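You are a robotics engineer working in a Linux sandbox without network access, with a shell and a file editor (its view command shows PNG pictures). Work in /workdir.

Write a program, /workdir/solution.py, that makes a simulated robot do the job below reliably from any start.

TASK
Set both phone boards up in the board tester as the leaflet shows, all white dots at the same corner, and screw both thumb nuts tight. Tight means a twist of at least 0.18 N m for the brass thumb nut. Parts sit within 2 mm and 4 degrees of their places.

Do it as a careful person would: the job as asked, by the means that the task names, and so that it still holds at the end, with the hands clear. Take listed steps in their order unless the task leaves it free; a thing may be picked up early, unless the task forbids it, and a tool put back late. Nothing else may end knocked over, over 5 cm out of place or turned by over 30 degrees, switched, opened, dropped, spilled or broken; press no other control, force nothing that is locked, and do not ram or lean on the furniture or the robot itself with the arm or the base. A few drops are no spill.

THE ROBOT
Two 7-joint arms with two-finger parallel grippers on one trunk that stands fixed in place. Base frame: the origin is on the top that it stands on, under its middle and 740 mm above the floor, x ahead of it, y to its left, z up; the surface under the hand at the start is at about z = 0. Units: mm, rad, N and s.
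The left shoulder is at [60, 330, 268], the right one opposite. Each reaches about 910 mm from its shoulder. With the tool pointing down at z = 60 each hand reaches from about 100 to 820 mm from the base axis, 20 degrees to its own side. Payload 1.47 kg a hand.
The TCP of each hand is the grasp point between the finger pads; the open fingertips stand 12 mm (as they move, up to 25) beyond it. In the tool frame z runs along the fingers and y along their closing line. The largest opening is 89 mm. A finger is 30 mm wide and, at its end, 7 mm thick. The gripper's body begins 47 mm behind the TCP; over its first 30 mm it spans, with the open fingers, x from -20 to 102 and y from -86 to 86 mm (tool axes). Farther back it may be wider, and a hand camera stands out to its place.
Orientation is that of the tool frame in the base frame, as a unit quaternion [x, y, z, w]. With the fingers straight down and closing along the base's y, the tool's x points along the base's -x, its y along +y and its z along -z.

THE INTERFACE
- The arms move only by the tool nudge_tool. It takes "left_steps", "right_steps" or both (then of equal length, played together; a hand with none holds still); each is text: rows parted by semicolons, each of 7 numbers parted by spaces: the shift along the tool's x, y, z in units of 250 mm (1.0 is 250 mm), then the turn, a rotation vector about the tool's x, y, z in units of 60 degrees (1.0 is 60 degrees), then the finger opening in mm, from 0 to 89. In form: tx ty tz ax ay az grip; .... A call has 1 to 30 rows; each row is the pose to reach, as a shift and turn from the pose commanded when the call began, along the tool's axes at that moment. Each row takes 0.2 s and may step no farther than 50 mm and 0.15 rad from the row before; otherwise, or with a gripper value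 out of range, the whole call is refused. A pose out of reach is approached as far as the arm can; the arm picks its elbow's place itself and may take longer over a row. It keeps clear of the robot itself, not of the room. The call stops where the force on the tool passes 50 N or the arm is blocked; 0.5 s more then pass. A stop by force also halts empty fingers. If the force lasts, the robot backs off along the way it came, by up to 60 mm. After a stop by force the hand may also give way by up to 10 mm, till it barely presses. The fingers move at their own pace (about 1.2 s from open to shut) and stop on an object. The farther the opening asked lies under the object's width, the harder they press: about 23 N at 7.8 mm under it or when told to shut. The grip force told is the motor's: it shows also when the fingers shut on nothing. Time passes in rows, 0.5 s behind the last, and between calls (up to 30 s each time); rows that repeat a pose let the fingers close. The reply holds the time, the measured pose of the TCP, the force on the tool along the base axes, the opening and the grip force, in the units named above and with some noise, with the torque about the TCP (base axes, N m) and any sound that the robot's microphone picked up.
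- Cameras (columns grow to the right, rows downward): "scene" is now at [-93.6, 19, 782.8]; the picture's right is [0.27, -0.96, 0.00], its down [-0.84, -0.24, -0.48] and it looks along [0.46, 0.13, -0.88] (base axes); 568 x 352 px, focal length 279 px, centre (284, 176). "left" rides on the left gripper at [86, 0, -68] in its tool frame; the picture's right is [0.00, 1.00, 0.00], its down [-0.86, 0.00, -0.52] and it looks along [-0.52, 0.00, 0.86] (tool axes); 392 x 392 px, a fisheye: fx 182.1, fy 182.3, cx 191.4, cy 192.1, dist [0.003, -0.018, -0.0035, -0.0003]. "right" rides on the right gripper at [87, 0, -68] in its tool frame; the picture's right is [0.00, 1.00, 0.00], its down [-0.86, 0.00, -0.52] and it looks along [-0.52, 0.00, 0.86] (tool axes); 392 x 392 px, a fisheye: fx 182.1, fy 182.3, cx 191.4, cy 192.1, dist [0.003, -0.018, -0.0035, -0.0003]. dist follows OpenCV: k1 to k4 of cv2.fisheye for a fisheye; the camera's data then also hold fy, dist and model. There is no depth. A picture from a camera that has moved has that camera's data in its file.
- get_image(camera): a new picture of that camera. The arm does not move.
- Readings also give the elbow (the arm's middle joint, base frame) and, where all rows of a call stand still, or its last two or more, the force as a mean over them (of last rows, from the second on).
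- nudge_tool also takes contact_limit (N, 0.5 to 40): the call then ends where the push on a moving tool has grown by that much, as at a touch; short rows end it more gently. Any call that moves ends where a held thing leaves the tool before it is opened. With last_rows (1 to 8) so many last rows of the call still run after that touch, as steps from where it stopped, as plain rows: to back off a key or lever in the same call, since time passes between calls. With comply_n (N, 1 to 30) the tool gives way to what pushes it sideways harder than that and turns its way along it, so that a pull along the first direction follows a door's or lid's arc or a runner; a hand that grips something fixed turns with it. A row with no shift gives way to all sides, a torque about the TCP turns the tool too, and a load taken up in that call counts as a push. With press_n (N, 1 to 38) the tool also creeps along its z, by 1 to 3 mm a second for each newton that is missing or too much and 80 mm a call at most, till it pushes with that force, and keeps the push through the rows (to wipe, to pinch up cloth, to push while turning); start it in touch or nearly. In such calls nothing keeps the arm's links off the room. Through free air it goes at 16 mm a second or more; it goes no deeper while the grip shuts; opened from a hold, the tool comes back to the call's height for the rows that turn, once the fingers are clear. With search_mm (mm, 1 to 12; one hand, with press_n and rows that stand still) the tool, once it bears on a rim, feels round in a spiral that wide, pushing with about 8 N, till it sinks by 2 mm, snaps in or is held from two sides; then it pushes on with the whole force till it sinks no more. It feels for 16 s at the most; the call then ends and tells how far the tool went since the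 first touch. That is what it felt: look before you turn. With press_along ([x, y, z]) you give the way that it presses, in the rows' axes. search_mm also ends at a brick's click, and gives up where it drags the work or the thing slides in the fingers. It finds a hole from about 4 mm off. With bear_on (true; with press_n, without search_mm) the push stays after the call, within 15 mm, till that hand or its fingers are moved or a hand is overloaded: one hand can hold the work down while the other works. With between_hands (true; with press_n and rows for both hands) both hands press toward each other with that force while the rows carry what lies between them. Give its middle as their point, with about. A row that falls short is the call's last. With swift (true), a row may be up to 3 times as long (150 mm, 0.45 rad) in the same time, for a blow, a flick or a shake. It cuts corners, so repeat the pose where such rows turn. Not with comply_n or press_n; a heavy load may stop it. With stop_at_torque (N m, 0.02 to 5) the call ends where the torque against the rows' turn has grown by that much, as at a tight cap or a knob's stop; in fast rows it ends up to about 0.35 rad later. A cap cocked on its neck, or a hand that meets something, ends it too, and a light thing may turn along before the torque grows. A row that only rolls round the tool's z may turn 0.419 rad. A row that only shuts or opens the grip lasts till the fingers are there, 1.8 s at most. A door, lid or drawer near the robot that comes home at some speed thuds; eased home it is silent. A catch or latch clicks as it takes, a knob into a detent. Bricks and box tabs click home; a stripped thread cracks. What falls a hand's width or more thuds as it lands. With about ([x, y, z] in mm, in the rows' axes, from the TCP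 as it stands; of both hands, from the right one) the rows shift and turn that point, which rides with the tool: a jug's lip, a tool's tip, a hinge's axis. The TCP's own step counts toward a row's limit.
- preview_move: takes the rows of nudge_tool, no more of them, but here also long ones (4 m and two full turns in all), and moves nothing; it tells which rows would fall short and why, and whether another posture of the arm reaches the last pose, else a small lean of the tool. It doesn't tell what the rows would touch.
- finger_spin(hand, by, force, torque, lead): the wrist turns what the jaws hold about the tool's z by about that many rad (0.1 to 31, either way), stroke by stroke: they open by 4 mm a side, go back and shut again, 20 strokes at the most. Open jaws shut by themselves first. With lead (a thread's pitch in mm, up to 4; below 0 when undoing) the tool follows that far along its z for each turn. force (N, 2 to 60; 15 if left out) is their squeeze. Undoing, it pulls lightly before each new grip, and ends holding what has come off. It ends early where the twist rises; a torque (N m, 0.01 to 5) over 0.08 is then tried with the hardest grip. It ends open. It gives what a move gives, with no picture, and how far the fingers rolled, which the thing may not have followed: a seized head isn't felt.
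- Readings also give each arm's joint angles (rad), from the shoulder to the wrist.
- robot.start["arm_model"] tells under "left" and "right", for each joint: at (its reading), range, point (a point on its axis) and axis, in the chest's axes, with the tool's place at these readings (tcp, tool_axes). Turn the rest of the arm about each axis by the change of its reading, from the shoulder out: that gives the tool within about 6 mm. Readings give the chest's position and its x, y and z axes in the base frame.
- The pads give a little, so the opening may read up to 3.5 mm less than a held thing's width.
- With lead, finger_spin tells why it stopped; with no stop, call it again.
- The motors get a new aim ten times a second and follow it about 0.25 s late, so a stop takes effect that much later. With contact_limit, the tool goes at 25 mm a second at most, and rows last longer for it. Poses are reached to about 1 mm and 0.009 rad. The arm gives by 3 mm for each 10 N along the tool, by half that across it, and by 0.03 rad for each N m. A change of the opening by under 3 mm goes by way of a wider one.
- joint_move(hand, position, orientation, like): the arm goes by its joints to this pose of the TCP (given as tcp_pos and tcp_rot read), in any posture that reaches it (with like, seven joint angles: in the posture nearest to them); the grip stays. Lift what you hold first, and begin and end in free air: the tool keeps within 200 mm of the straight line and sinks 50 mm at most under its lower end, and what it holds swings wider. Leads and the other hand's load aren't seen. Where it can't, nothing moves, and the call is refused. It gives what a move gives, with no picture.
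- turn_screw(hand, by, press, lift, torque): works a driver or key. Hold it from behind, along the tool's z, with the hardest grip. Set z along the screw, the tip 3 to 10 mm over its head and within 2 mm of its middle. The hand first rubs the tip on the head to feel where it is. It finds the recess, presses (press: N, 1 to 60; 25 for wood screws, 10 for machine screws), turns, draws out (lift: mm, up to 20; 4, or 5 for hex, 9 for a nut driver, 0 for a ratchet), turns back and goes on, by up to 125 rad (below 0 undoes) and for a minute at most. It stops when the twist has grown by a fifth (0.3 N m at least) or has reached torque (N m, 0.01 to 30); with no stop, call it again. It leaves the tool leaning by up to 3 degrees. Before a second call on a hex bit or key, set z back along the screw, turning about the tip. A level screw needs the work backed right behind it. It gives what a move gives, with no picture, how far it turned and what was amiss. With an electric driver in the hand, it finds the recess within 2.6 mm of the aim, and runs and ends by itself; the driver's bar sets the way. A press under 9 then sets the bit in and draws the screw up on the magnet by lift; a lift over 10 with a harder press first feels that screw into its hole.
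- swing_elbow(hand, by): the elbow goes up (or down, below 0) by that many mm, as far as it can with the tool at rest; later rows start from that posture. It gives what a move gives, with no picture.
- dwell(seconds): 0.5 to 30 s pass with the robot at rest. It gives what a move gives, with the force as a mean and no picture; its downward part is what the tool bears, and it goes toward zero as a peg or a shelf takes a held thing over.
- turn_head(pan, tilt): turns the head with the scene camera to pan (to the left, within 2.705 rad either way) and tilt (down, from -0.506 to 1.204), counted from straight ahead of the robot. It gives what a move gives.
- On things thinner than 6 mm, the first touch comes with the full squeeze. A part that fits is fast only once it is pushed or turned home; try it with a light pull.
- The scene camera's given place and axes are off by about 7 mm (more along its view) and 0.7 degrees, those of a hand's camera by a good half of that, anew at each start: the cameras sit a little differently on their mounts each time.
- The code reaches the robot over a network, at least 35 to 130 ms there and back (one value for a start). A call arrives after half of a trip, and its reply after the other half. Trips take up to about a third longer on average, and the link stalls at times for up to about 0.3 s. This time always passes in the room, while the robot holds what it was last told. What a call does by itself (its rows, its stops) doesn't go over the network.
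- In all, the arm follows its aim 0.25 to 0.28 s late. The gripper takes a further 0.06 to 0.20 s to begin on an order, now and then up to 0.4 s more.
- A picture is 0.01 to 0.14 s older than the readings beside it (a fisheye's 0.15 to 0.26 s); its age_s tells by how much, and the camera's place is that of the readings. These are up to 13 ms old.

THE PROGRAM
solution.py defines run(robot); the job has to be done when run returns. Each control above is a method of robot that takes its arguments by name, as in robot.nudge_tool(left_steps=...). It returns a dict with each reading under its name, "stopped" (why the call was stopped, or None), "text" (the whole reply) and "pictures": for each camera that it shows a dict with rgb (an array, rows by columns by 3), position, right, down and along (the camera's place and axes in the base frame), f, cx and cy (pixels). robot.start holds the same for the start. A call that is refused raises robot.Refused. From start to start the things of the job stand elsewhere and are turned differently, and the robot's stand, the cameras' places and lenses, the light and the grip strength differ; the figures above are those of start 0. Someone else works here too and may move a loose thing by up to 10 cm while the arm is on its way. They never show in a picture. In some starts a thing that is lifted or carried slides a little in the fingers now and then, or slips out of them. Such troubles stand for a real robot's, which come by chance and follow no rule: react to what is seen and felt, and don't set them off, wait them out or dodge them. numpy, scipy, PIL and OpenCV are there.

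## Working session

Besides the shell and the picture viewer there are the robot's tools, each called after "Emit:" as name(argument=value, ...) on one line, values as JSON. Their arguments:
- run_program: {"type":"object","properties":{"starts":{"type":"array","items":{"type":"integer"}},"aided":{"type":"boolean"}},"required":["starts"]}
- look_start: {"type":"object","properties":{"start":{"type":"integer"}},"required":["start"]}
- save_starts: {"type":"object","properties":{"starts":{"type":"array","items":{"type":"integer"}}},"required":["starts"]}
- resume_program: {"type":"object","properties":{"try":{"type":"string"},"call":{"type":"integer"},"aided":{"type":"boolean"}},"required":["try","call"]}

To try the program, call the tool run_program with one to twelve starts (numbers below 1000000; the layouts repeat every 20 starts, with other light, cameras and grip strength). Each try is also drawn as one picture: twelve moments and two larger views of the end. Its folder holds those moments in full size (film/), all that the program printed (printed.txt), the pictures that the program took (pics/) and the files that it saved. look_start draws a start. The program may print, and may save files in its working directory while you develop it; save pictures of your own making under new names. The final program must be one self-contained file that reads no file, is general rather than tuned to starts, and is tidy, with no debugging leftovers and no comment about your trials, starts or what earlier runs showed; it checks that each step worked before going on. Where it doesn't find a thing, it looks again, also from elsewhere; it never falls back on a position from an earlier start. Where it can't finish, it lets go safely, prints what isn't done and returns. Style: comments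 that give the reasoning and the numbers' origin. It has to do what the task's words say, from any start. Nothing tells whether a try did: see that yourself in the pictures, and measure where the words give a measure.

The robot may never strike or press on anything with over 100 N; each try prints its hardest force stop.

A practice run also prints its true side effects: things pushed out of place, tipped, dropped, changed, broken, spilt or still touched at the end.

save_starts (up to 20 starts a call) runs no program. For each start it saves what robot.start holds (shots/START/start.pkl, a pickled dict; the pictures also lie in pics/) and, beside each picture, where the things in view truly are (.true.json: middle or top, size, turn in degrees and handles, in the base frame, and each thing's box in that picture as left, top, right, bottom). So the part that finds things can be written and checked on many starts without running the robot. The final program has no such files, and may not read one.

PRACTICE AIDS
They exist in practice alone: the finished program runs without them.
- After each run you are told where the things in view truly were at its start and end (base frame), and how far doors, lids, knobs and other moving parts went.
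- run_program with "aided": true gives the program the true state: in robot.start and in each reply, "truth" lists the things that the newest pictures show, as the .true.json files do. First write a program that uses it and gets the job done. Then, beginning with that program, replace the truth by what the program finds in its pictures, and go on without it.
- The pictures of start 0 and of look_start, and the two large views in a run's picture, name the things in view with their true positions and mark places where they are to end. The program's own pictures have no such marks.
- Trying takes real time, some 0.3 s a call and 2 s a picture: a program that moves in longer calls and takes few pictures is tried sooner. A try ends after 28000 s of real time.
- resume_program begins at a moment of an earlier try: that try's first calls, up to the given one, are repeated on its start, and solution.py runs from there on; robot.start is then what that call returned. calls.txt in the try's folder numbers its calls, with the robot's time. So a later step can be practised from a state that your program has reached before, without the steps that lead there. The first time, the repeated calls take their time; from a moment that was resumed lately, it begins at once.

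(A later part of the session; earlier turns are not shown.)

```bash
cd /workdir && cat build.sh && wc -l src/*.py && cat src/a_head.py
```

```text
#!/bin/sh
# ./build.sh [dev [experiment.py]]
cd /workdir
cat src/a_head.py src/b_vision.py src/c_arm.py src/d_job.py > solution.py
[ "$1" = dev ] && cat src/dev.py >> solution.py
[ -n "$2" ] && cat "$2" >> solution.py
python3 -m py_compile solution.py && echo built
  226 src/a_head.py
  395 src/b_vision.py
  188 src/c_arm.py
  698 src/d_job.py
  116 src/dev.py
 1623 total
"""Set both phone boards up in the board tester and screw its two thumb nuts tight.

The leaflet's order is: black locating plate, green signal board, orange pin plate, blue
logic board, red pressure plate, two brass nuts. All white dots lie at one corner and the
boards' narrow tabs point away from it.

Things are found by colour in the hand cameras' pictures and then measured by fitting their
edges. Each part is looked at again just before it is taken, in the hand just before it is
set down, and in its place afterwards; a part that is not where it belongs is taken again.

Units are mm, rad and N. A pose is a 4 x 4 matrix in the base frame.
"""
from dataclasses import dataclass

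import cv2
import numpy as np
from scipy.ndimage import gaussian_filter1d, map_coordinates
from scipy.optimize import least_squares
from scipy.spatial.transform import Rotation

UP = np.array([0.0, 0.0, 1.0])
inv = np.linalg.inv
norm = np.linalg.norm
rad = np.radians


class Setback(Exception):
    """A step did not work out; a fresh look and another attempt may mend it."""


class Unfinished(Exception):
    """The job cannot go on."""


# ---------------------------------------------------------------------------- geometry

def wrap(angle):
    return (angle + np.pi) % (2 * np.pi) - np.pi


def pose(place=(0, 0, 0), turn=(0, 0, 0)):
    """The pose with this position and rotation vector."""
    result = np.eye(4)
    result[:3, :3] = Rotation.from_rotvec(np.array(turn, float)).as_matrix()
    result[:3, 3] = place
    return result


def level(place, yaw):
    return pose(place, (0, 0, yaw))


def shifted(frame, by):
    return pose(by) @ frame


def at_height(frame, z):
    return shifted(frame, (0, 0, z - frame[2, 3]))


def apply(frame, points):
    return np.asarray(points, float) @ frame[:3, :3].T + frame[:3, 3]


def turn_of(frame):
    return Rotation.from_matrix(frame[:3, :3]).as_rotvec()


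def yaw_of(frame):
    return np.arctan2(frame[1, 0], frame[0, 0])


def tilt_of(frame):
    return np.arccos(np.clip(frame[2, 2], -1, 1))


def apart(a, b):
    """The horizontal distance of two poses."""
    return norm(a[:2, 3] - b[:2, 3])


def close(a, b, distance, angle):
    step = inv(a) @ b
    return norm(step[:3, 3]) < distance and norm(turn_of(step)) < angle


def turn_between(a, b):
    """The shortest rotation vector that takes unit vector a to b."""
    axis = np.cross(a, b)
    if norm(axis) < 1e-9:
        return np.zeros(3) if a @ b > 0 else np.array([np.pi, 0, 0])
    return axis / norm(axis) * np.arctan2(norm(axis), a @ b)


FLIP = pose(turn=(np.pi, 0, 0))


def tool_pose(place, yaw, lean=(0, 0, 0)):
    """Fingers down, camera side toward yaw, then leant by a rotation vector in tool axes."""
    return level(place, yaw) @ FLIP @ pose(turn=lean)


def yaw_and_lean(tool):
    lean = turn_between(-UP, tool[:3, 2])
    upright = pose(turn=-lean) @ tool
    return yaw_of(upright), upright[:3, :3].T @ lean


# ---------------------------------------------------------------------------- the things
# A part's frame lies in the middle of its underside, z up, with the white dot toward
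# (-x, -y). The sizes were measured in calibrated close-ups and by touch.

def box(x0, x1, y0, y1):
    return np.array([(x0, y0), (x1, y0), (x1, y1), (x0, y1)], float)


def disc(x, y, radius, count=16):
    angle = np.arange(count) * 2 * np.pi / count
    return np.c_[x + radius * np.cos(angle), y + radius * np.sin(angle)]


def edge_points(polygon, top, depth, spacing, inset=0.0):
    """Rows of (x, y, z, outward normal x, y, depth of the side face below that edge)."""
    rows = []
    for a, b in zip(polygon, np.roll(polygon, -1, axis=0)):
        length = norm(b - a)
        way = (b - a) / length
        count = max(1, round((length - 2 * inset) / spacing))
        for s in inset + (np.arange(count) + 0.5) / count * (length - 2 * inset):
            rows.append([*(a + way * s), top, way[1], -way[0], depth])
    return np.array(rows)


def ring_points(x, y, radius, top, depth=0.0, count=10):
    normals = disc(0, 0, 1, count)
    return np.c_[normals * radius + (x, y), np.full(count, top), normals, np.full(count, depth)]


@dataclass(eq=False)
class Shape:
    name: str
    colour: str
    outline: np.ndarray     # counter-clockwise
    top: float              # height of the main upper face
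    edges: np.ndarray       # see edge_points
    patches: list           # (colour, polygon) painted over the main colour
    seat: float = 0.0       # height of the underside in the finished stack
    dot: tuple = None

    @property
    def width(self):
        return np.ptp(self.outline[:, 1])


POST_X = 48.0
POST_TOP = 58.0
BASE_TOP = 20.0
DOT_RADIUS = 3.5


def plate(name, colour, width, top, seat, patches=()):
    outline = box(-60, 60, -width / 2, width / 2)
    dot = (-54.2, 6 - width / 2)
    edges = [edge_points(outline, top, top, 3.5, inset=4), ring_points(*dot, DOT_RADIUS, top),
             ring_points(POST_X, 0, 3.4, top), ring_points(-POST_X, 0, 3.4, top)]
    edges += [edge_points(polygon, top, 0, 3.5, inset=1) for _, polygon in patches]
    return Shape(name, colour, outline, top, np.vstack(edges), list(patches), seat, dot)


def board(name, colour, seat, chips):
    """A 1.2 mm board with chips 1.5 high. These end only 1 mm from its long sides, where
    the two edges would blur into one, so those stretches are left out."""
    outline = np.array([(-31, -13), (31, -13), (31, 3), (19, 3), (19, 13), (-31, 13)], float)
    rim, edges, patches = edge_points(outline, 1.2, 1.2, 1.5, inset=1), [], []
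    for chip_colour, x0, x1 in chips:
        rim = rim[(rim[:, 0] < x0 - 1.5) | (rim[:, 0] > x1 + 1.5)]
        patches.append((chip_colour, box(x0, x1, -12, 12)))
        points = edge_points(patches[-1][1], 2.7, 1.5, 2, inset=1.5)
        edges.append(points[np.abs(points[:, 3]) > 0.5])
    return Shape(name, colour, outline, 1.2, np.vstack([rim, *edges]), patches, seat)


# The base's rounded rim shows as an edge 1 mm under its top.
BASE = Shape("tester base", "grey", box(-75, 75, -45, 45), BASE_TOP,
             np.vstack([edge_points(box(-74.85, 74.85, -44.85, 44.85), 19, 19, 4, inset=2),
                        ring_points(-66.8, -36.2, DOT_RADIUS, BASE_TOP)]),
             [(None, box(-64, 64, -30, 30))], dot=(-66.8, -36.2))
LOCATING = plate("locating plate", "black", 52, 6.0, 20.0)
SIGNAL = board("signal board", "green", 26.0, [("grey", -22, -6.1), ("grey", 0.1, 12)])
PIN = plate("pin plate", "orange", 44, 6.0, 29.0)
LOGIC = board("logic board", "blue", 35.0, [("copper", -20, -8.1), ("black", -3, 11)])
PRESSURE = plate("pressure plate", "red", 40, 8.0, 38.0, [(None, box(-14, 14, -7, 7))])
STACK = [LOCATING, SIGNAL, PIN, LOGIC, PRESSURE]
BOARDS = [SIGNAL, LOGIC]

# The nut is a knurled head on a narrower hub. Its top face ends 0.6 mm short of the knurl.
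NUT_RADIUS, NUT_HEIGHT, HUB_RADIUS, HUB_HEIGHT, BORE_RADIUS = 13.0, 15.0, 8.0, 6.0, 3.1
HEAD_MIDDLE = (HUB_HEIGHT + NUT_HEIGHT) / 2
NUT = Shape("thumb nut", "brass", disc(0, 0, NUT_RADIUS), NUT_HEIGHT,
            np.vstack([ring_points(0, 0, NUT_RADIUS - 0.6, NUT_HEIGHT, NUT_HEIGHT - HUB_HEIGHT, 40),
                       ring_points(0, 0, BORE_RADIUS, NUT_HEIGHT, count=12)]),
            [(None, disc(0, 0, 4))], seat=46.0)

# The leaflet is a sheet 420 wide that leans back by 1 in 2 up to a height of 265.
LEAFLET_HALF, LEAFLET_SLOPE, LEAFLET_TOP = 210.0, 0.5, 265.0


def fingertip(opening):
    """How far the fingertips stand beyond the TCP. They swing on 55 mm links; the formula
    fits touches on the table at openings from 15 to 89 within 0.3 mm."""
    return 25.5 - 55 + np.sqrt(55 ** 2 - (opening / 2 - 8.5) ** 2)


def finger_corners(opening, side):
    """Corners, in the tool frame, of a hull round one finger and its links."""
    tip, pad = fingertip(opening), opening / 2
    section = [(pad, tip), (pad + 8, tip), (pad + 14, tip - 35), (pad + 42, -47), (pad, -47)]
    return np.array([(x, side * y, z) for x in (-15, 15) for y, z in section])


def hand_corners(opening):
    """Corners of the fingers, the gripper's body and the camera."""
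    body = [(x, y, z) for x in (-38, 38) for y in (-65, 65) for z in (-47, -250)]
    camera = [(102, y, z) for y in (-25, 25) for z in (-47, -95)]
    return np.vstack([finger_corners(opening, 1), finger_corners(opening, -1), body, camera])
```

```bash
cd /workdir && cat src/b_vision.py
```

```text
# ---------------------------------------------------------------------------- pictures
# Pictures are balanced so that the table mat has this colour; grey things then come out
# neutral whatever the light and the camera's cast.
MAT = np.array([107.5, 152.4, 127.5])
# Per colour: share of red, share of green, spread of those, range of brightness (mat = 1).
COLOURS = {
    "mat": (0.277, 0.393, 0.022, 0.3, 2.0),
    "wood": (0.405, 0.343, 0.022, 0.4, 2.5),
    "grey": (0.333, 0.333, 0.025, 0.8, 9.0),
    "black": (0.325, 0.328, 0.030, 0.2, 0.85),
    "orange": (0.560, 0.310, 0.045, 0.4, 2.5),
    "red": (0.690, 0.170, 0.075, 0.3, 2.5),
    "blue": (0.190, 0.270, 0.070, 0.3, 2.0),
    "green": (0.260, 0.440, 0.050, 0.25, 1.4),
    "copper": (0.450, 0.310, 0.035, 0.7, 3.0),
    "brass": (0.500, 0.390, 0.050, 0.15, 3.0),
}


def likeness(image, colour):
    """From 0 to 1: how much each pixel of a balanced image looks like that colour."""
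    red, green, spread, darkest, brightest = COLOURS[colour]
    total = image.sum(-1) + 1e-3
    off = np.hypot(image[..., 0] / total - red, image[..., 1] / total - green) / spread
    bright = total / MAT.sum()
    gate = np.clip(np.minimum(bright / darkest - 1, 1 - bright / brightest) * 5 + 0.5, 0, 1)
    return (gate / (1 + (off / 1.5) ** 4)).astype(np.float32)


def balanced(rgb):
    """The white gripper body, always at the picture's foot, gives a first balance that is
    good enough to pick out the mat; the mat then sets colour and brightness."""
    image = rgb.astype(np.float32)
    rows, columns = image.shape[:2]
    body = image[int(0.86 * rows):int(0.94 * rows), int(0.4 * columns):int(0.6 * columns)]
    rough = image / np.median(body.reshape(-1, 3), axis=0)
    red, green, blue = np.moveaxis(rough, -1, 0)
    mat = (green > 1.2 * red) & (green > 1.07 * blue) & (green < 1.4 * blue) & (green > 0.25)
    if mat.sum() < 500:
        return (rough * 225).astype(np.float32)
    return (image / np.median(image[mat], axis=0) * MAT).astype(np.float32)


def camera_pose(picture):
    axes = np.array([picture["right"], picture["down"], picture["along"]]).T
    return pose(picture["position"], Rotation.from_matrix(axes).as_rotvec())


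class View:
    """A hand camera's picture with what is needed to measure in it."""

    def __init__(self, picture, mount, correction, opening):
        self.lens = picture
        self.image = balanced(picture["rgb"])
        self.given = camera_pose(picture)
        self.tool = self.given @ inv(mount)
        self.opening = opening
        self.correct(correction)

    def correct(self, correction):
        """Set the camera's true pose, and mask what the hand itself hides."""
        self.camera = self.given @ correction
        rows, columns = self.image.shape[:2]
        v, u = np.mgrid[:rows, :columns]
        # The image circle ends 195 px from the centre, the gripper's body begins 115 px
        # below it.
        u, v = (u - self.lens["cx"]) / self.lens["f"], (v - self.lens["cy"]) / self.lens["f"]
        self.free = ((np.hypot(u, v) < 1.02) & (v < 0.6)).astype(np.uint8)
        for side in (1, -1):
            self.hide(apply(self.tool, finger_corners(self.opening, side)))

    def hide(self, corners):
        hull = cv2.convexHull(np.round(self.project(corners)).astype(np.int32))
        cv2.fillConvexPoly(self.free, hull, 0)
        cv2.polylines(self.free, [hull], True, 0, 4)

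    def project(self, points, camera=None):
        """Pixels of points in the base frame, by OpenCV's fisheye model."""
        camera = self.camera if camera is None else camera
        local = (points - camera[:3, 3]) @ camera[:3, :3]
        radius = np.hypot(local[..., 0], local[..., 1]) + 1e-9
        angle = np.minimum(np.arctan2(radius, local[..., 2]), 1.5)
        bent = angle * np.polyval([*self.lens["dist"][::-1], 1], angle ** 2) / radius
        return np.stack([self.lens["cx"] + self.lens["f"] * bent * local[..., 0],
                         self.lens["cy"] + self.lens["fy"] * bent * local[..., 1]], -1)

    def shows(self, pixels):
        return map_coordinates(self.free, [pixels[..., 1], pixels[..., 0]], order=0) > 0

    def colours(self, pixels):
        where = [pixels[..., 1], pixels[..., 0]]
        return np.stack([map_coordinates(self.image[..., c], where, order=1, mode="nearest")
                         for c in range(3)], -1)

    def plan(self, area, z, grain):
        """The plane at height z as a map (rows along y, columns along x): each cell's
        place, its colour, and whether the picture shows it."""
        x, y = np.meshgrid(np.arange(area[0], area[1], grain), np.arange(area[2], area[3], grain))
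        places = np.stack([x, y, np.full(x.shape, float(z))], -1)
        pixels = self.project(places).astype(np.float32)
        image = cv2.remap(self.image, pixels, None, cv2.INTER_LINEAR)
        return places, image, cv2.remap(self.free, pixels, None, cv2.INTER_NEAREST) > 0


# ---------------------------------------------------------------------------- finding

def stencil(polygon, yaw, reach, grain):
    """A turned polygon as a mask of 2 * reach + 1 cells a side."""
    mask = np.zeros((2 * reach + 1, 2 * reach + 1), np.uint8)
    corners = (polygon @ level((0, 0, 0), yaw)[:2, :2].T / grain + reach) * 16
    cv2.fillPoly(mask, [np.round(corners).astype(np.int32)], 1, shift=4)
    return mask


def mean_under(field, mask):
    return cv2.filter2D(field, -1, mask.astype(np.float32) / max(mask.sum(), 1),
                        borderType=cv2.BORDER_CONSTANT)


def template_score(fields, shape, yaw, grain):
    """For each cell, how well the shape fits there at this yaw: the share of its face in the
    right colours, less that of a border (3 to 9 mm out, clear of the blur) in them."""
    reach = int((norm(shape.outline, axis=1).max() + 13) / grain) + 1
    face = stencil(shape.outline, yaw, reach, grain)
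    away = cv2.distanceTransform(1 - face, cv2.DIST_L2, 3) * grain
    border = (away > 3) & (away <= 9)
    regions = {}
    for colour, polygon in shape.patches:
        patch = stencil(polygon, yaw, reach, grain)
        face = face * (1 - patch)
        if colour:
            regions[colour] = regions.get(colour, 0) | patch
    regions[shape.colour] = face
    shares = [mean_under(fields[colour], mask).clip(0) for colour, mask in regions.items()]
    # The ground may well share one colour with a board, but not all of them.
    spill = np.min([mean_under(fields[colour], border) for colour in regions], axis=0)
    return np.prod(shares, axis=0) ** (1 / min(len(shares), 2)) - len(shares) * spill


def spot(view, shape, area, z, allowed):
    """Search a view for a shape whose top lies near height z. Returns (score, pose) for the
    best few places; allowed(places) tells where the shape may be."""
    grain = 2.0 if area[1] - area[0] < 300 or shape.width < 30 else 3.0
    places, image, seen = view.plan(area, z, grain)
    names = {shape.colour} | {colour for colour, _ in shape.patches if colour}
    # What is hidden counts a little as any colour: a part may lie half behind a finger.
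    fields = {name: np.where(seen, likeness(image, name), np.float32(0.3)) for name in names}
    length = norm(shape.outline, axis=1).max()
    step = rad(4 if length > 50 else 7.5)
    yaws = [0.0] if shape is NUT else np.arange(0, np.pi if shape.dot else 2 * np.pi, step)
    best, best_yaw = np.zeros(seen.shape), np.zeros(seen.shape)
    for yaw in yaws:
        score = template_score(fields, shape, yaw, grain)
        best_yaw[score > best] = yaw
        best = np.maximum(best, score)
    best *= allowed(places) & seen
    found = []
    while len(found) < 4 and best.max() > 0.1:
        cell = np.unravel_index(np.argmax(best), best.shape)
        found.append((float(best[cell]), level(places[cell] - shape.top * UP, best_yaw[cell])))
        best[norm(places - places[cell], axis=2) < 1.5 * length] = 0
    return found


def dot_contrast(view, shape, where):
    """How much brighter the dot's place is than its surround (0 if hidden). The base's bare
    metal may shine as bright as its dot, so there the lettering on the dot's side counts too."""
    def brightness(points):
        pixels = view.project(apply(where, [(x, y, shape.top) for x, y in points]))
        return view.colours(pixels).min(-1).mean() if view.shows(pixels).all() else np.nan

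    pairs = [(disc(*shape.dot, 5.2, 8), disc(*shape.dot, 1.5, 8))]
    if shape is BASE:
        pairs.append([[(x, y) for x in range(-35, 36, 2) for y in rows]
                      for rows in ([-37], [-32, -41.5])])
    return np.nansum([1 - brightness(dark) / (brightness(light) + 1e-3) for dark, light in pairs])


def find_leaflet(view):
    """(score, pose) of the middle of the leaflet's foot, x pointing into the leaflet: a
    straight edge with mat before it, paper behind it and mat again past its ends."""
    grain = 4.0
    places, image, seen = view.plan((300, 800, -500, 750), 0, grain)
    mat, paper = likeness(image, "mat") * seen, likeness(image, "grey") * seen
    reach = int((LEAFLET_HALF + 60) / grain)
    best = (0.0, None)
    for yaw in rad(np.arange(-24, 25, 1.5)):
        def mean(field, *limits):
            return mean_under(field, stencil(box(*limits), yaw, reach, grain))
        half = LEAFLET_HALF
        score = (mean(paper, 2, 16, -half, half) - mean(paper, -16, -2, -half, half)
                 - mean(mat, 2, 100, -half, half)
                 - 0.25 * mean(paper, 2, 16, half, half + 40)
                 - 0.25 * mean(paper, 2, 16, -half - 40, -half))
        cell = np.unravel_index(np.argmax(score), score.shape)
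        if score[cell] > best[0]:
            best = (float(score[cell]), level(places[cell], yaw))
    return best


# ---------------------------------------------------------------------------- measuring

def find_edges(view, shape, where, reach):
    """Look for each of the shape's edges within reach pixels of where it is expected.
    Returns the model points that should show, where each was seen, the direction in which
    that tells something, and whether a clear edge was there."""
    points, depth = shape.edges[:, :3], shape.edges[:, 5]
    normals = np.c_[shape.edges[:, 3:5], np.zeros(len(points))]
    eye = apply(inv(where), view.camera[:3, 3]) - points
    side = depth * (eye * normals).sum(1) / eye[:, 2]   # the side face's width as seen
    usable = (side < 0.4) | (side > 5)      # a narrow glimpse of it blurs into the edge
    pixels = view.project(apply(where, points))
    along = view.project(apply(where, points + 0.1 * np.cross(UP, normals))) - pixels
    across = along[:, ::-1] * (1, -1) / (norm(along, axis=1)[:, None] + 1e-9)
    offsets = np.arange(-reach - 2, reach + 2.01, 0.25)
    lines = pixels[:, None] + across[:, None] * offsets[:, None]
    usable &= view.shows(pixels)
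    slope = norm(gaussian_filter1d(view.colours(lines), 2.0, axis=1, order=1), axis=2) * 4
    slope *= view.shows(lines)
    peak = np.zeros(slope.shape, bool)
    peak[:, 1:-1] = (slope[:, 1:-1] >= slope[:, :-2]) & (slope[:, 1:-1] > slope[:, 2:])
    merit = slope * peak * np.exp(-0.5 * (offsets / reach) ** 2) * (np.abs(offsets) <= reach)
    best = np.clip(np.argmax(merit, axis=1), 1, len(offsets) - 2)
    before, top, after = (slope[np.arange(len(best)), best + k] for k in (-1, 0, 1))
    offset = offsets[best] + 0.125 * (before - after) / np.minimum(before - 2 * top + after, -1e-6)
    clear = merit.max(1) > 7    # the pictures' grain gives slopes of about 3 a pixel
    seen = pixels + across * np.clip(offset, -reach, reach)[:, None]
    return points[usable], seen[usable], across[usable], clear[usable]


@dataclass
class Fit:
    where: np.ndarray
    quality: float          # share of the expected edge points seen within 0.7 px
    count: int              # number of those points
    correction: np.ndarray  # further correction of the camera's pose

    @property
    def good(self):
        return self.quality > 0.6 and self.count > 20


# How far a fit may leave its starting pose, as standard deviations of x, y, z and the turns.
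FLAT = (30, 30, 0.01, 1e-4, 1e-4, 0.5)
ANY_HEIGHT = (30, 30, 10, 1e-4, 1e-4, 0.5)
# The camera sees a held thing at 45 degrees and cannot well tell its height from its x, so
# the height stays as measured before the grasp.
IN_HAND = (5, 0.5, 0.1, 0.003, 0.002, 0.005)
SLID = (3, 0.5, 1.5, 0.03, 0.1, 0.005)
ANY_POSE = (30, 30, 10, 0.2, 0.2, 0.5)
# The task puts the hand cameras' mounting error at a good half of 7 mm and 0.7 degrees.
MOUNT_SPREAD = (4, 4, 4, 0.01, 0.01, 0.01)


def fit_edges(views, shape, start, spread, reaches=(4, 2.5, 1.5, 1.5), calibrate=False):
    """Move the shape (and, to calibrate, the camera on its mount) till its edges lie on
    those in the views."""
    spread = np.array([*spread, *(MOUNT_SPREAD if calibrate else ())], float)
    if shape is NUT:
        spread[5] = 1e-4    # a round thing's turn does not show
    cameras = [view.camera for view in views]

    def unpack(x):
        x = x * spread
        return start @ pose(x[:3], x[3:6]), pose(x[6:9], x[9:]) if calibrate else np.eye(4)

    def misses(x):
        where, correction = unpack(x)
        return np.concatenate([
            ((view.project(apply(where, points), camera @ correction) - seen) * across).sum(1)
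            for view, camera, (points, seen, across, _) in zip(views, cameras, edges)])

    x = np.zeros(len(spread))
    for reach in reaches:
        where, correction = unpack(x)
        edges = []
        for view, camera in zip(views, cameras):
            view.camera = camera @ correction
            edges.append(find_edges(view, shape, where, reach))
            view.camera = camera
        clear = np.concatenate([item[3] for item in edges])
        if clear.sum() < 8:
            return Fit(start, 0.0, 0, np.eye(4))
        # Neighbouring points err alike, so the prior counts as if a point were good to 0.6 px.
        x = least_squares(lambda x: np.r_[misses(x)[clear], 0.6 * x], x, x_scale="jac",
                          loss="cauchy", f_scale=reach / 3.5, max_nfev=15).x
    hits = clear & (np.abs(misses(x)) < 0.7)
    where, correction = unpack(x)
    return Fit(where, float(hits.mean()), int(hits.sum()), correction)


def best_fit(views, shape, starts, spread):
    return max((fit_edges(views, shape, start, spread, (4, 2.5, 1.5)) for start in starts),
               key=lambda fit: fit.quality * (fit.count > 20))


def turned_to_dot(view, shape, fit, spread):
    """The fit or its half turn, whichever has the dot in its place. A dot stands out by 0.3
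    at least, and a bare corner by under 0.05."""
    if not shape.dot:
        return fit
    options = (fit.where, fit.where @ level((0, 0, 0), np.pi))
    contrasts = [dot_contrast(view, shape, option) for option in options]
    if max(contrasts) - max(min(contrasts), 0) < 0.15:
        return Fit(fit.where, 0.0, 0, np.eye(4))
    return fit_edges([view], shape, options[np.argmax(contrasts)], spread, (2, 1.5))


def measure(view, shape, rough):
    """The best fit near a rough pose: lying flat if that fits, else leaning on something."""
    flat = best_fit([view], shape, [rough @ pose((x, 0, 0)) for x in (0, -3, 3)], ANY_HEIGHT)
    flat = turned_to_dot(view, shape, flat, ANY_HEIGHT)
    if flat.quality > 0.93 or shape is BASE:
        return flat
    leans = [flat.where @ pose(turn=(x, y, 0)) for x in (-0.25, 0, 0.25) for y in (-0.2, 0, 0.2)]
    leaning = turned_to_dot(view, shape, best_fit([view], shape, leans, ANY_POSE), ANY_POSE)
    return leaning if leaning.quality > flat.quality + 0.05 else flat


def measure_held(view, shape, expected):
    """The fit of a part in the hand, which may have slid or swung between the pads. A fit
    over 10 mm away has taken one chip's edge for the next one's."""
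    def slid(x, z=0, swing=0):
        return view.tool @ pose((x, 0, z), (0, swing, 0)) @ inv(view.tool) @ expected

    fit = best_fit([view], shape, [slid(x) for x in (0, -2, 2)], IN_HAND)
    if fit.quality < 0.78:
        for start in [slid(x, z, swing) for x in (-7, -3.5, 0, 3.5, 7) for z in (0, 3)
                      for swing in (-0.15, 0, 0.15)]:
            other = fit_edges([view], shape, start, SLID, (3, 2, 1.5))
            near = norm(other.where[:3, 3] - expected[:3, 3]) < 10
            if near and other.quality > max(0.8, fit.quality + 0.05):
                fit = other
    return fit


def nut_patch(view, near):
    """The pixels round a nut near this point, with how surely each shows brass and how
    surely the bore. Lit or shaded, brass has a blue share under 0.16; wood has 0.25."""
    share = view.image / (view.image.sum(-1, keepdims=True) + 1e-3)
    brass = np.clip((0.23 - share[..., 2]) / 0.07, 0, 1) * (share[..., 1] > 0.34) * view.free
    size = 15 * view.lens["f"] / norm(view.camera[:3, 3] - near)
    bright = view.image.mean(-1)
    kernel = cv2.getStructuringElement(cv2.MORPH_ELLIPSE, (int(0.6 * size) | 1,) * 2)
    dip = 1 - bright / (cv2.morphologyEx(bright, cv2.MORPH_CLOSE, kernel) + 1)
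    grid = np.mgrid[:brass.shape[0], :brass.shape[1]][::-1].reshape(2, -1).T
    middle = view.project(near)
    for _ in range(4):      # slide onto the middle of the brass
        close = grid[norm(grid - middle, axis=1) < 1.2 * size]
        weight = brass[close[:, 1], close[:, 0]] + 1e-6
        middle = weight @ close / weight.sum() if len(close) else middle
    pixels = grid[(norm(grid - middle, axis=1) < 1.3 * size) & (grid.sum(1) % 2 == 0)]
    pixels = pixels[view.shows(pixels)]
    brass, dip = (field[pixels[:, 1], pixels[:, 0]] for field in (brass, dip))
    return middle, pixels, brass, brass * np.clip(3 * dip - 0.4, 0, 1)


def fit_nut(views, near):
    """A nut's pose however it lies, from its silhouette and its bore in a few views.
    Returns the pose and the mean squared misfit."""
    ways = disc(0, 0, 1, 24)
    rim = np.c_[ways, np.zeros(24)]
    head = np.vstack([rim * NUT_RADIUS + z * UP for z in (HUB_HEIGHT, NUT_HEIGHT)])
    hub = np.vstack([rim * HUB_RADIUS + z * UP for z in (0, HUB_HEIGHT)])
    patches = [nut_patch(view, near) for view in views]
    if min(len(patch[1]) for patch in patches) < 50:
        return level(near, 0), 1.0
    centre = least_squares(lambda point: np.concatenate(
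        [view.project(point) - patch[0] for view, patch in zip(views, patches)]), near).x
    reaches = [patch[1] @ ways.T for patch in patches]

    def placed(x, axis):
        return (pose(centre + x[:3], turn_between(UP, axis)) @ pose(turn=(*x[3:], 0))
                @ pose(-9.7 * UP))     # the middle of its bulk is 9.7 above its foot

    def misfit(x, axis):
        where = placed(x, axis)
        rows = []
        for view, reach, (_, _, brass, dark) in zip(views, reaches, patches):
            def inside(points):
                limits = (view.project(apply(where, points)) @ ways.T).max(0)
                return 0.5 - 0.5 * np.tanh((reach - limits).max(1))
            from_above = apply(inv(where), view.camera[:3, 3])[2] > HEAD_MIDDLE
            rows += [np.maximum(inside(head), inside(hub)) - brass,
                     inside(rim * BORE_RADIUS + NUT_HEIGHT * from_above * UP) - dark]
        return np.concatenate(rows)

    axes = [-UP] + [np.array([*(way * np.sin(tilt)), np.cos(tilt)])
                    for tilt in rad((30, 60, 90, 120)) for way in disc(0, 0, 1, 12)]
    axes.sort(key=lambda axis: norm(misfit(np.zeros(5), axis)))
    results = [(least_squares(misfit, np.zeros(5), args=(axis,), x_scale=(1, 1, 1, 0.1, 0.1),
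                              max_nfev=15), axis) for axis in [UP] + axes[:5]]
    best, axis = min(results, key=lambda item: item[0].cost)
    return placed(best.x, axis), float(np.mean(best.fun ** 2))
```

```bash
cd /workdir && cat src/c_arm.py
```

```text
# ---------------------------------------------------------------------------- moving

OPEN = 89.0
HOVER = 100.0   # with the TCP this high, fingertips and load pass 10 mm over the posts
TOUCH = 4.0     # N; well over the force reading's noise, and harmless to a bare board
THREAD_PITCH = 1.0      # of the M6 posts
TIGHT = 0.3             # N m; the 0.18 asked for, and a margin for the wrist's reading


def line(start, end, turn=None, stride=40.0, swing=0.12):
    """Tool poses from start to end, a stride and a swing apart at most. These stay a fifth
    under a row's limits. The yaw changes by turn, or else the short way round."""
    (yaw, lean), (end_yaw, end_lean) = yaw_and_lean(start), yaw_and_lean(end)
    turn = wrap(end_yaw - yaw) if turn is None else turn
    shift = end[:3, 3] - start[:3, 3]
    count = int(max(norm(shift) / stride, np.hypot(turn, norm(end_lean - lean)) / swing)) + 1
    return [tool_pose(start[:3, 3] + shift * s, yaw + turn * s, lean + (end_lean - lean) * s)
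            for s in np.arange(1, count + 1) / count]


class Arm:
    """One arm with its hand and camera. Every move starts from the measured pose."""

    def __init__(self, robot, side):
        self.robot, self.side = robot, side
        self.sign = 1 if side == "left" else -1
        self.shoulder = np.array([60.0, 330.0 * self.sign])
        self.reply = robot.start
        self.opening = OPEN
        self.mount = inv(self.tool) @ camera_pose(robot.start["pictures"][side])
        self.correction = np.eye(4)
        self.calibrated = False
        self.leaflet = None

    def reading(self, name):
        return self.reply[f"{self.side}_{name}"]

    @property
    def tool(self):
        turn = Rotation.from_quat(self.reading("tcp_rot")).as_rotvec()
        return pose(self.reading("tcp_pos"), turn)

    @property
    def gap(self):
        return self.reading("finger_gap")

    def view(self, picture):
        return View(picture, self.mount, self.correction, self.gap)

    def look(self):
        self.play([self.tool])      # a picture is up to 0.26 s old: let the arm come to rest
        return self.view(self.robot.get_image(camera=self.side)["pictures"][self.side])

    def rows(self, poses):
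        """The poses as rows, their rotation vectors running on past half a circle."""
        rows, turn = [], np.zeros(3)
        for item in poses:
            step = inv(self.tool) @ item
            short = turn_of(step)
            around = short * (1 - 2 * np.pi / (norm(short) + 1e-9))
            turn = around if norm(turn) > 2 and short @ turn < 0 else short
            values = (*step[:3, 3] / 250, *turn / rad(60), self.opening)
            rows.append(" ".join(f"{value:.6f}" for value in values))
        return {f"{self.side}_steps": ";".join(rows)}

    def play(self, poses, **options):
        """Run through the poses; returns why the robot stopped early, or None. Twenty rows
        a call keep each call's turn under half a circle."""
        for first in range(0, len(poses), 20):
            batch = poses[first:first + 20]
            self.reply = self.robot.nudge_tool(**self.rows(batch), **options)
            if self.reply["stopped"]:
                return self.reply["stopped"]
            if not close(self.tool, batch[-1], 9, 0.028):
                return "it fell short"
        return None

    def move(self, poses):
        reason = self.play(poses)
        if reason:
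            raise Setback(f"the {self.side} arm stopped: {reason}")

    def grip(self, opening):
        self.opening = float(np.clip(opening, 0, OPEN))
        self.play([self.tool])

    def holds(self, width):
        """The pads give, so the opening may read up to 3.5 mm under the thing's width."""
        return -4.5 < self.gap - width < 2.5 and self.reading("finger_force") > 5

    def rise(self, z=HOVER):
        """Straight up. A call also ends where something leaves the fingers, so it is repeated."""
        for _ in range(3):
            if self.tool[2, 3] < z - 3:
                self.play(line(self.tool, at_height(self.tool, z), stride=15.0))
        if self.tool[2, 3] < z - 10:
            raise Setback(f"the {self.side} hand does not come up")

    def feel(self, end, limit=TOUCH):
        """Creep to a pose and tell whether something was touched. At 1.5 mm a row the stop's
        delay of 0.25 s adds 2 mm, which the arm's give turns into 6 N."""
        return bool(self.play(line(self.tool, end, stride=1.5), contact_limit=limit))

    def steer(self, end):
        """One step toward a pose. The joints stick and then jump by almost a millimetre, so
        it takes out only part of the sideways miss, and none of a small one."""
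        shift = end[:3, 3] - self.tool[:3, 3]
        turn = turn_of(end @ inv(self.tool))
        shift[:2] *= 0.6 if norm(shift[:2]) > 0.3 else 0
        turn *= 0.6 * (np.abs(turn) > 0.004)
        aim = pose(self.tool[:3, 3] + shift, turn) @ pose(turn=turn_of(self.tool))
        return self.play(line(self.tool, aim, stride=2.0), contact_limit=2 * TOUCH)

    def approach(self, end, fall=9.0):
        """Come down on a pose, or till something is met; the last steps are of 3 mm, since
        joints that keep moving one way jump least."""
        if not self.play(line(self.tool, shifted(end, fall * UP), stride=5.0), contact_limit=TOUCH):
            for height in np.arange(fall - 3, -1, -3):
                if self.steer(shifted(end, height * UP)):
                    break

    def settle(self, end, within):
        """Get within so many mm of a pose, as far as a few more steps can."""
        for _ in range(6):
            if close(self.tool, end, within, 0.012) or self.steer(end):
                break

    def search(self):
        """Press lightly and feel round for the hole under the held thing."""
        down = (self.tool[:3, :3].T @ -UP).tolist()
        self.reply = self.robot.nudge_tool(**self.rows([self.tool] * 2), press_n=8, search_mm=3,
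                                           press_along=down)

    def spin(self, by=31.0):
        """Turn the nut between the fingers for a minute at most; tell whether it is tight."""
        self.reply = self.robot.finger_spin(hand=self.side, by=by, torque=TIGHT,
                                            lead=THREAD_PITCH * np.sign(by))
        self.opening = self.gap
        return "rose to the torque" in self.reply["text"]

    def clearance(self, tool, opening=OPEN):
        """The room between the hand and the leaflet, which is too light to be felt."""
        x, y, z = apply(inv(self.leaflet) @ tool, hand_corners(opening)).T
        in_front = (LEAFLET_SLOPE * z - x).min() / np.hypot(1, LEAFLET_SLOPE)
        # Its ends are found less well than its foot: 30 mm are added there.
        return max(in_front, y.min() - LEAFLET_HALF - 30, -y.max() - LEAFLET_HALF - 30,
                   z.min() - LEAFLET_TOP)

    def lift_elbow(self):
        """The elbow sinks as the wrist is turned to and fro, from 560 till near 370 the
        shoulder is at the end of its range; it does not come up again by itself."""
        if self.reading("elbow")[2] < 440 and abs(self.twist(self.tool)) < 2:
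            self.reply = self.robot.swing_elbow(hand=self.side, by=120)

    def bearing(self, tool):
        return np.arctan2(*(tool[:2, 3] - self.shoulder)[::-1])

    def twist(self, tool):
        """About what the last joint reads at this pose; it ends at 175 degrees either way."""
        return wrap(yaw_and_lean(tool)[0] - self.bearing(tool))

    def route(self, end):
        """Up, across and down to a pose, high enough to clear the leaflet and turning the way
        that the wrist allows. Returns the legs as (from, to, turn), or None if out of reach."""
        start = self.tool
        short = wrap(yaw_and_lean(end)[0] - yaw_and_lean(start)[0])
        wrist = (self.sign * self.reading("joint angles")[6]
                 - wrap(self.bearing(end) - self.bearing(start)))
        for turn in sorted((short, short - 2 * np.pi * np.sign(short)),
                           key=lambda turn: abs(wrist + turn)):
            if abs(wrist + turn) > rad(240):    # more than the elbow could make up for
                continue
            for z in np.arange(HOVER, 330, 20):
                up, over = (at_height(item, max(z, item[2, 3])) for item in (start, end))
                if all(self.clearance(item) > 20 for item in line(up, over, turn)):
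                    break
            legs = [(start, up, None), (up, over, turn), (over, end, None)]
            poses = [item for leg in legs for item in line(*leg, stride=150, swing=0.6)]
            if "every row is in reach" in self.robot.preview_move(**self.rows(poses))["text"]:
                return legs
        return None

    def travel(self, end):
        legs = self.route(end)
        if legs is None:
            raise Setback(f"the {self.side} arm cannot get there")
        self.move([item for leg in legs for item in line(*leg, stride=30)])
```

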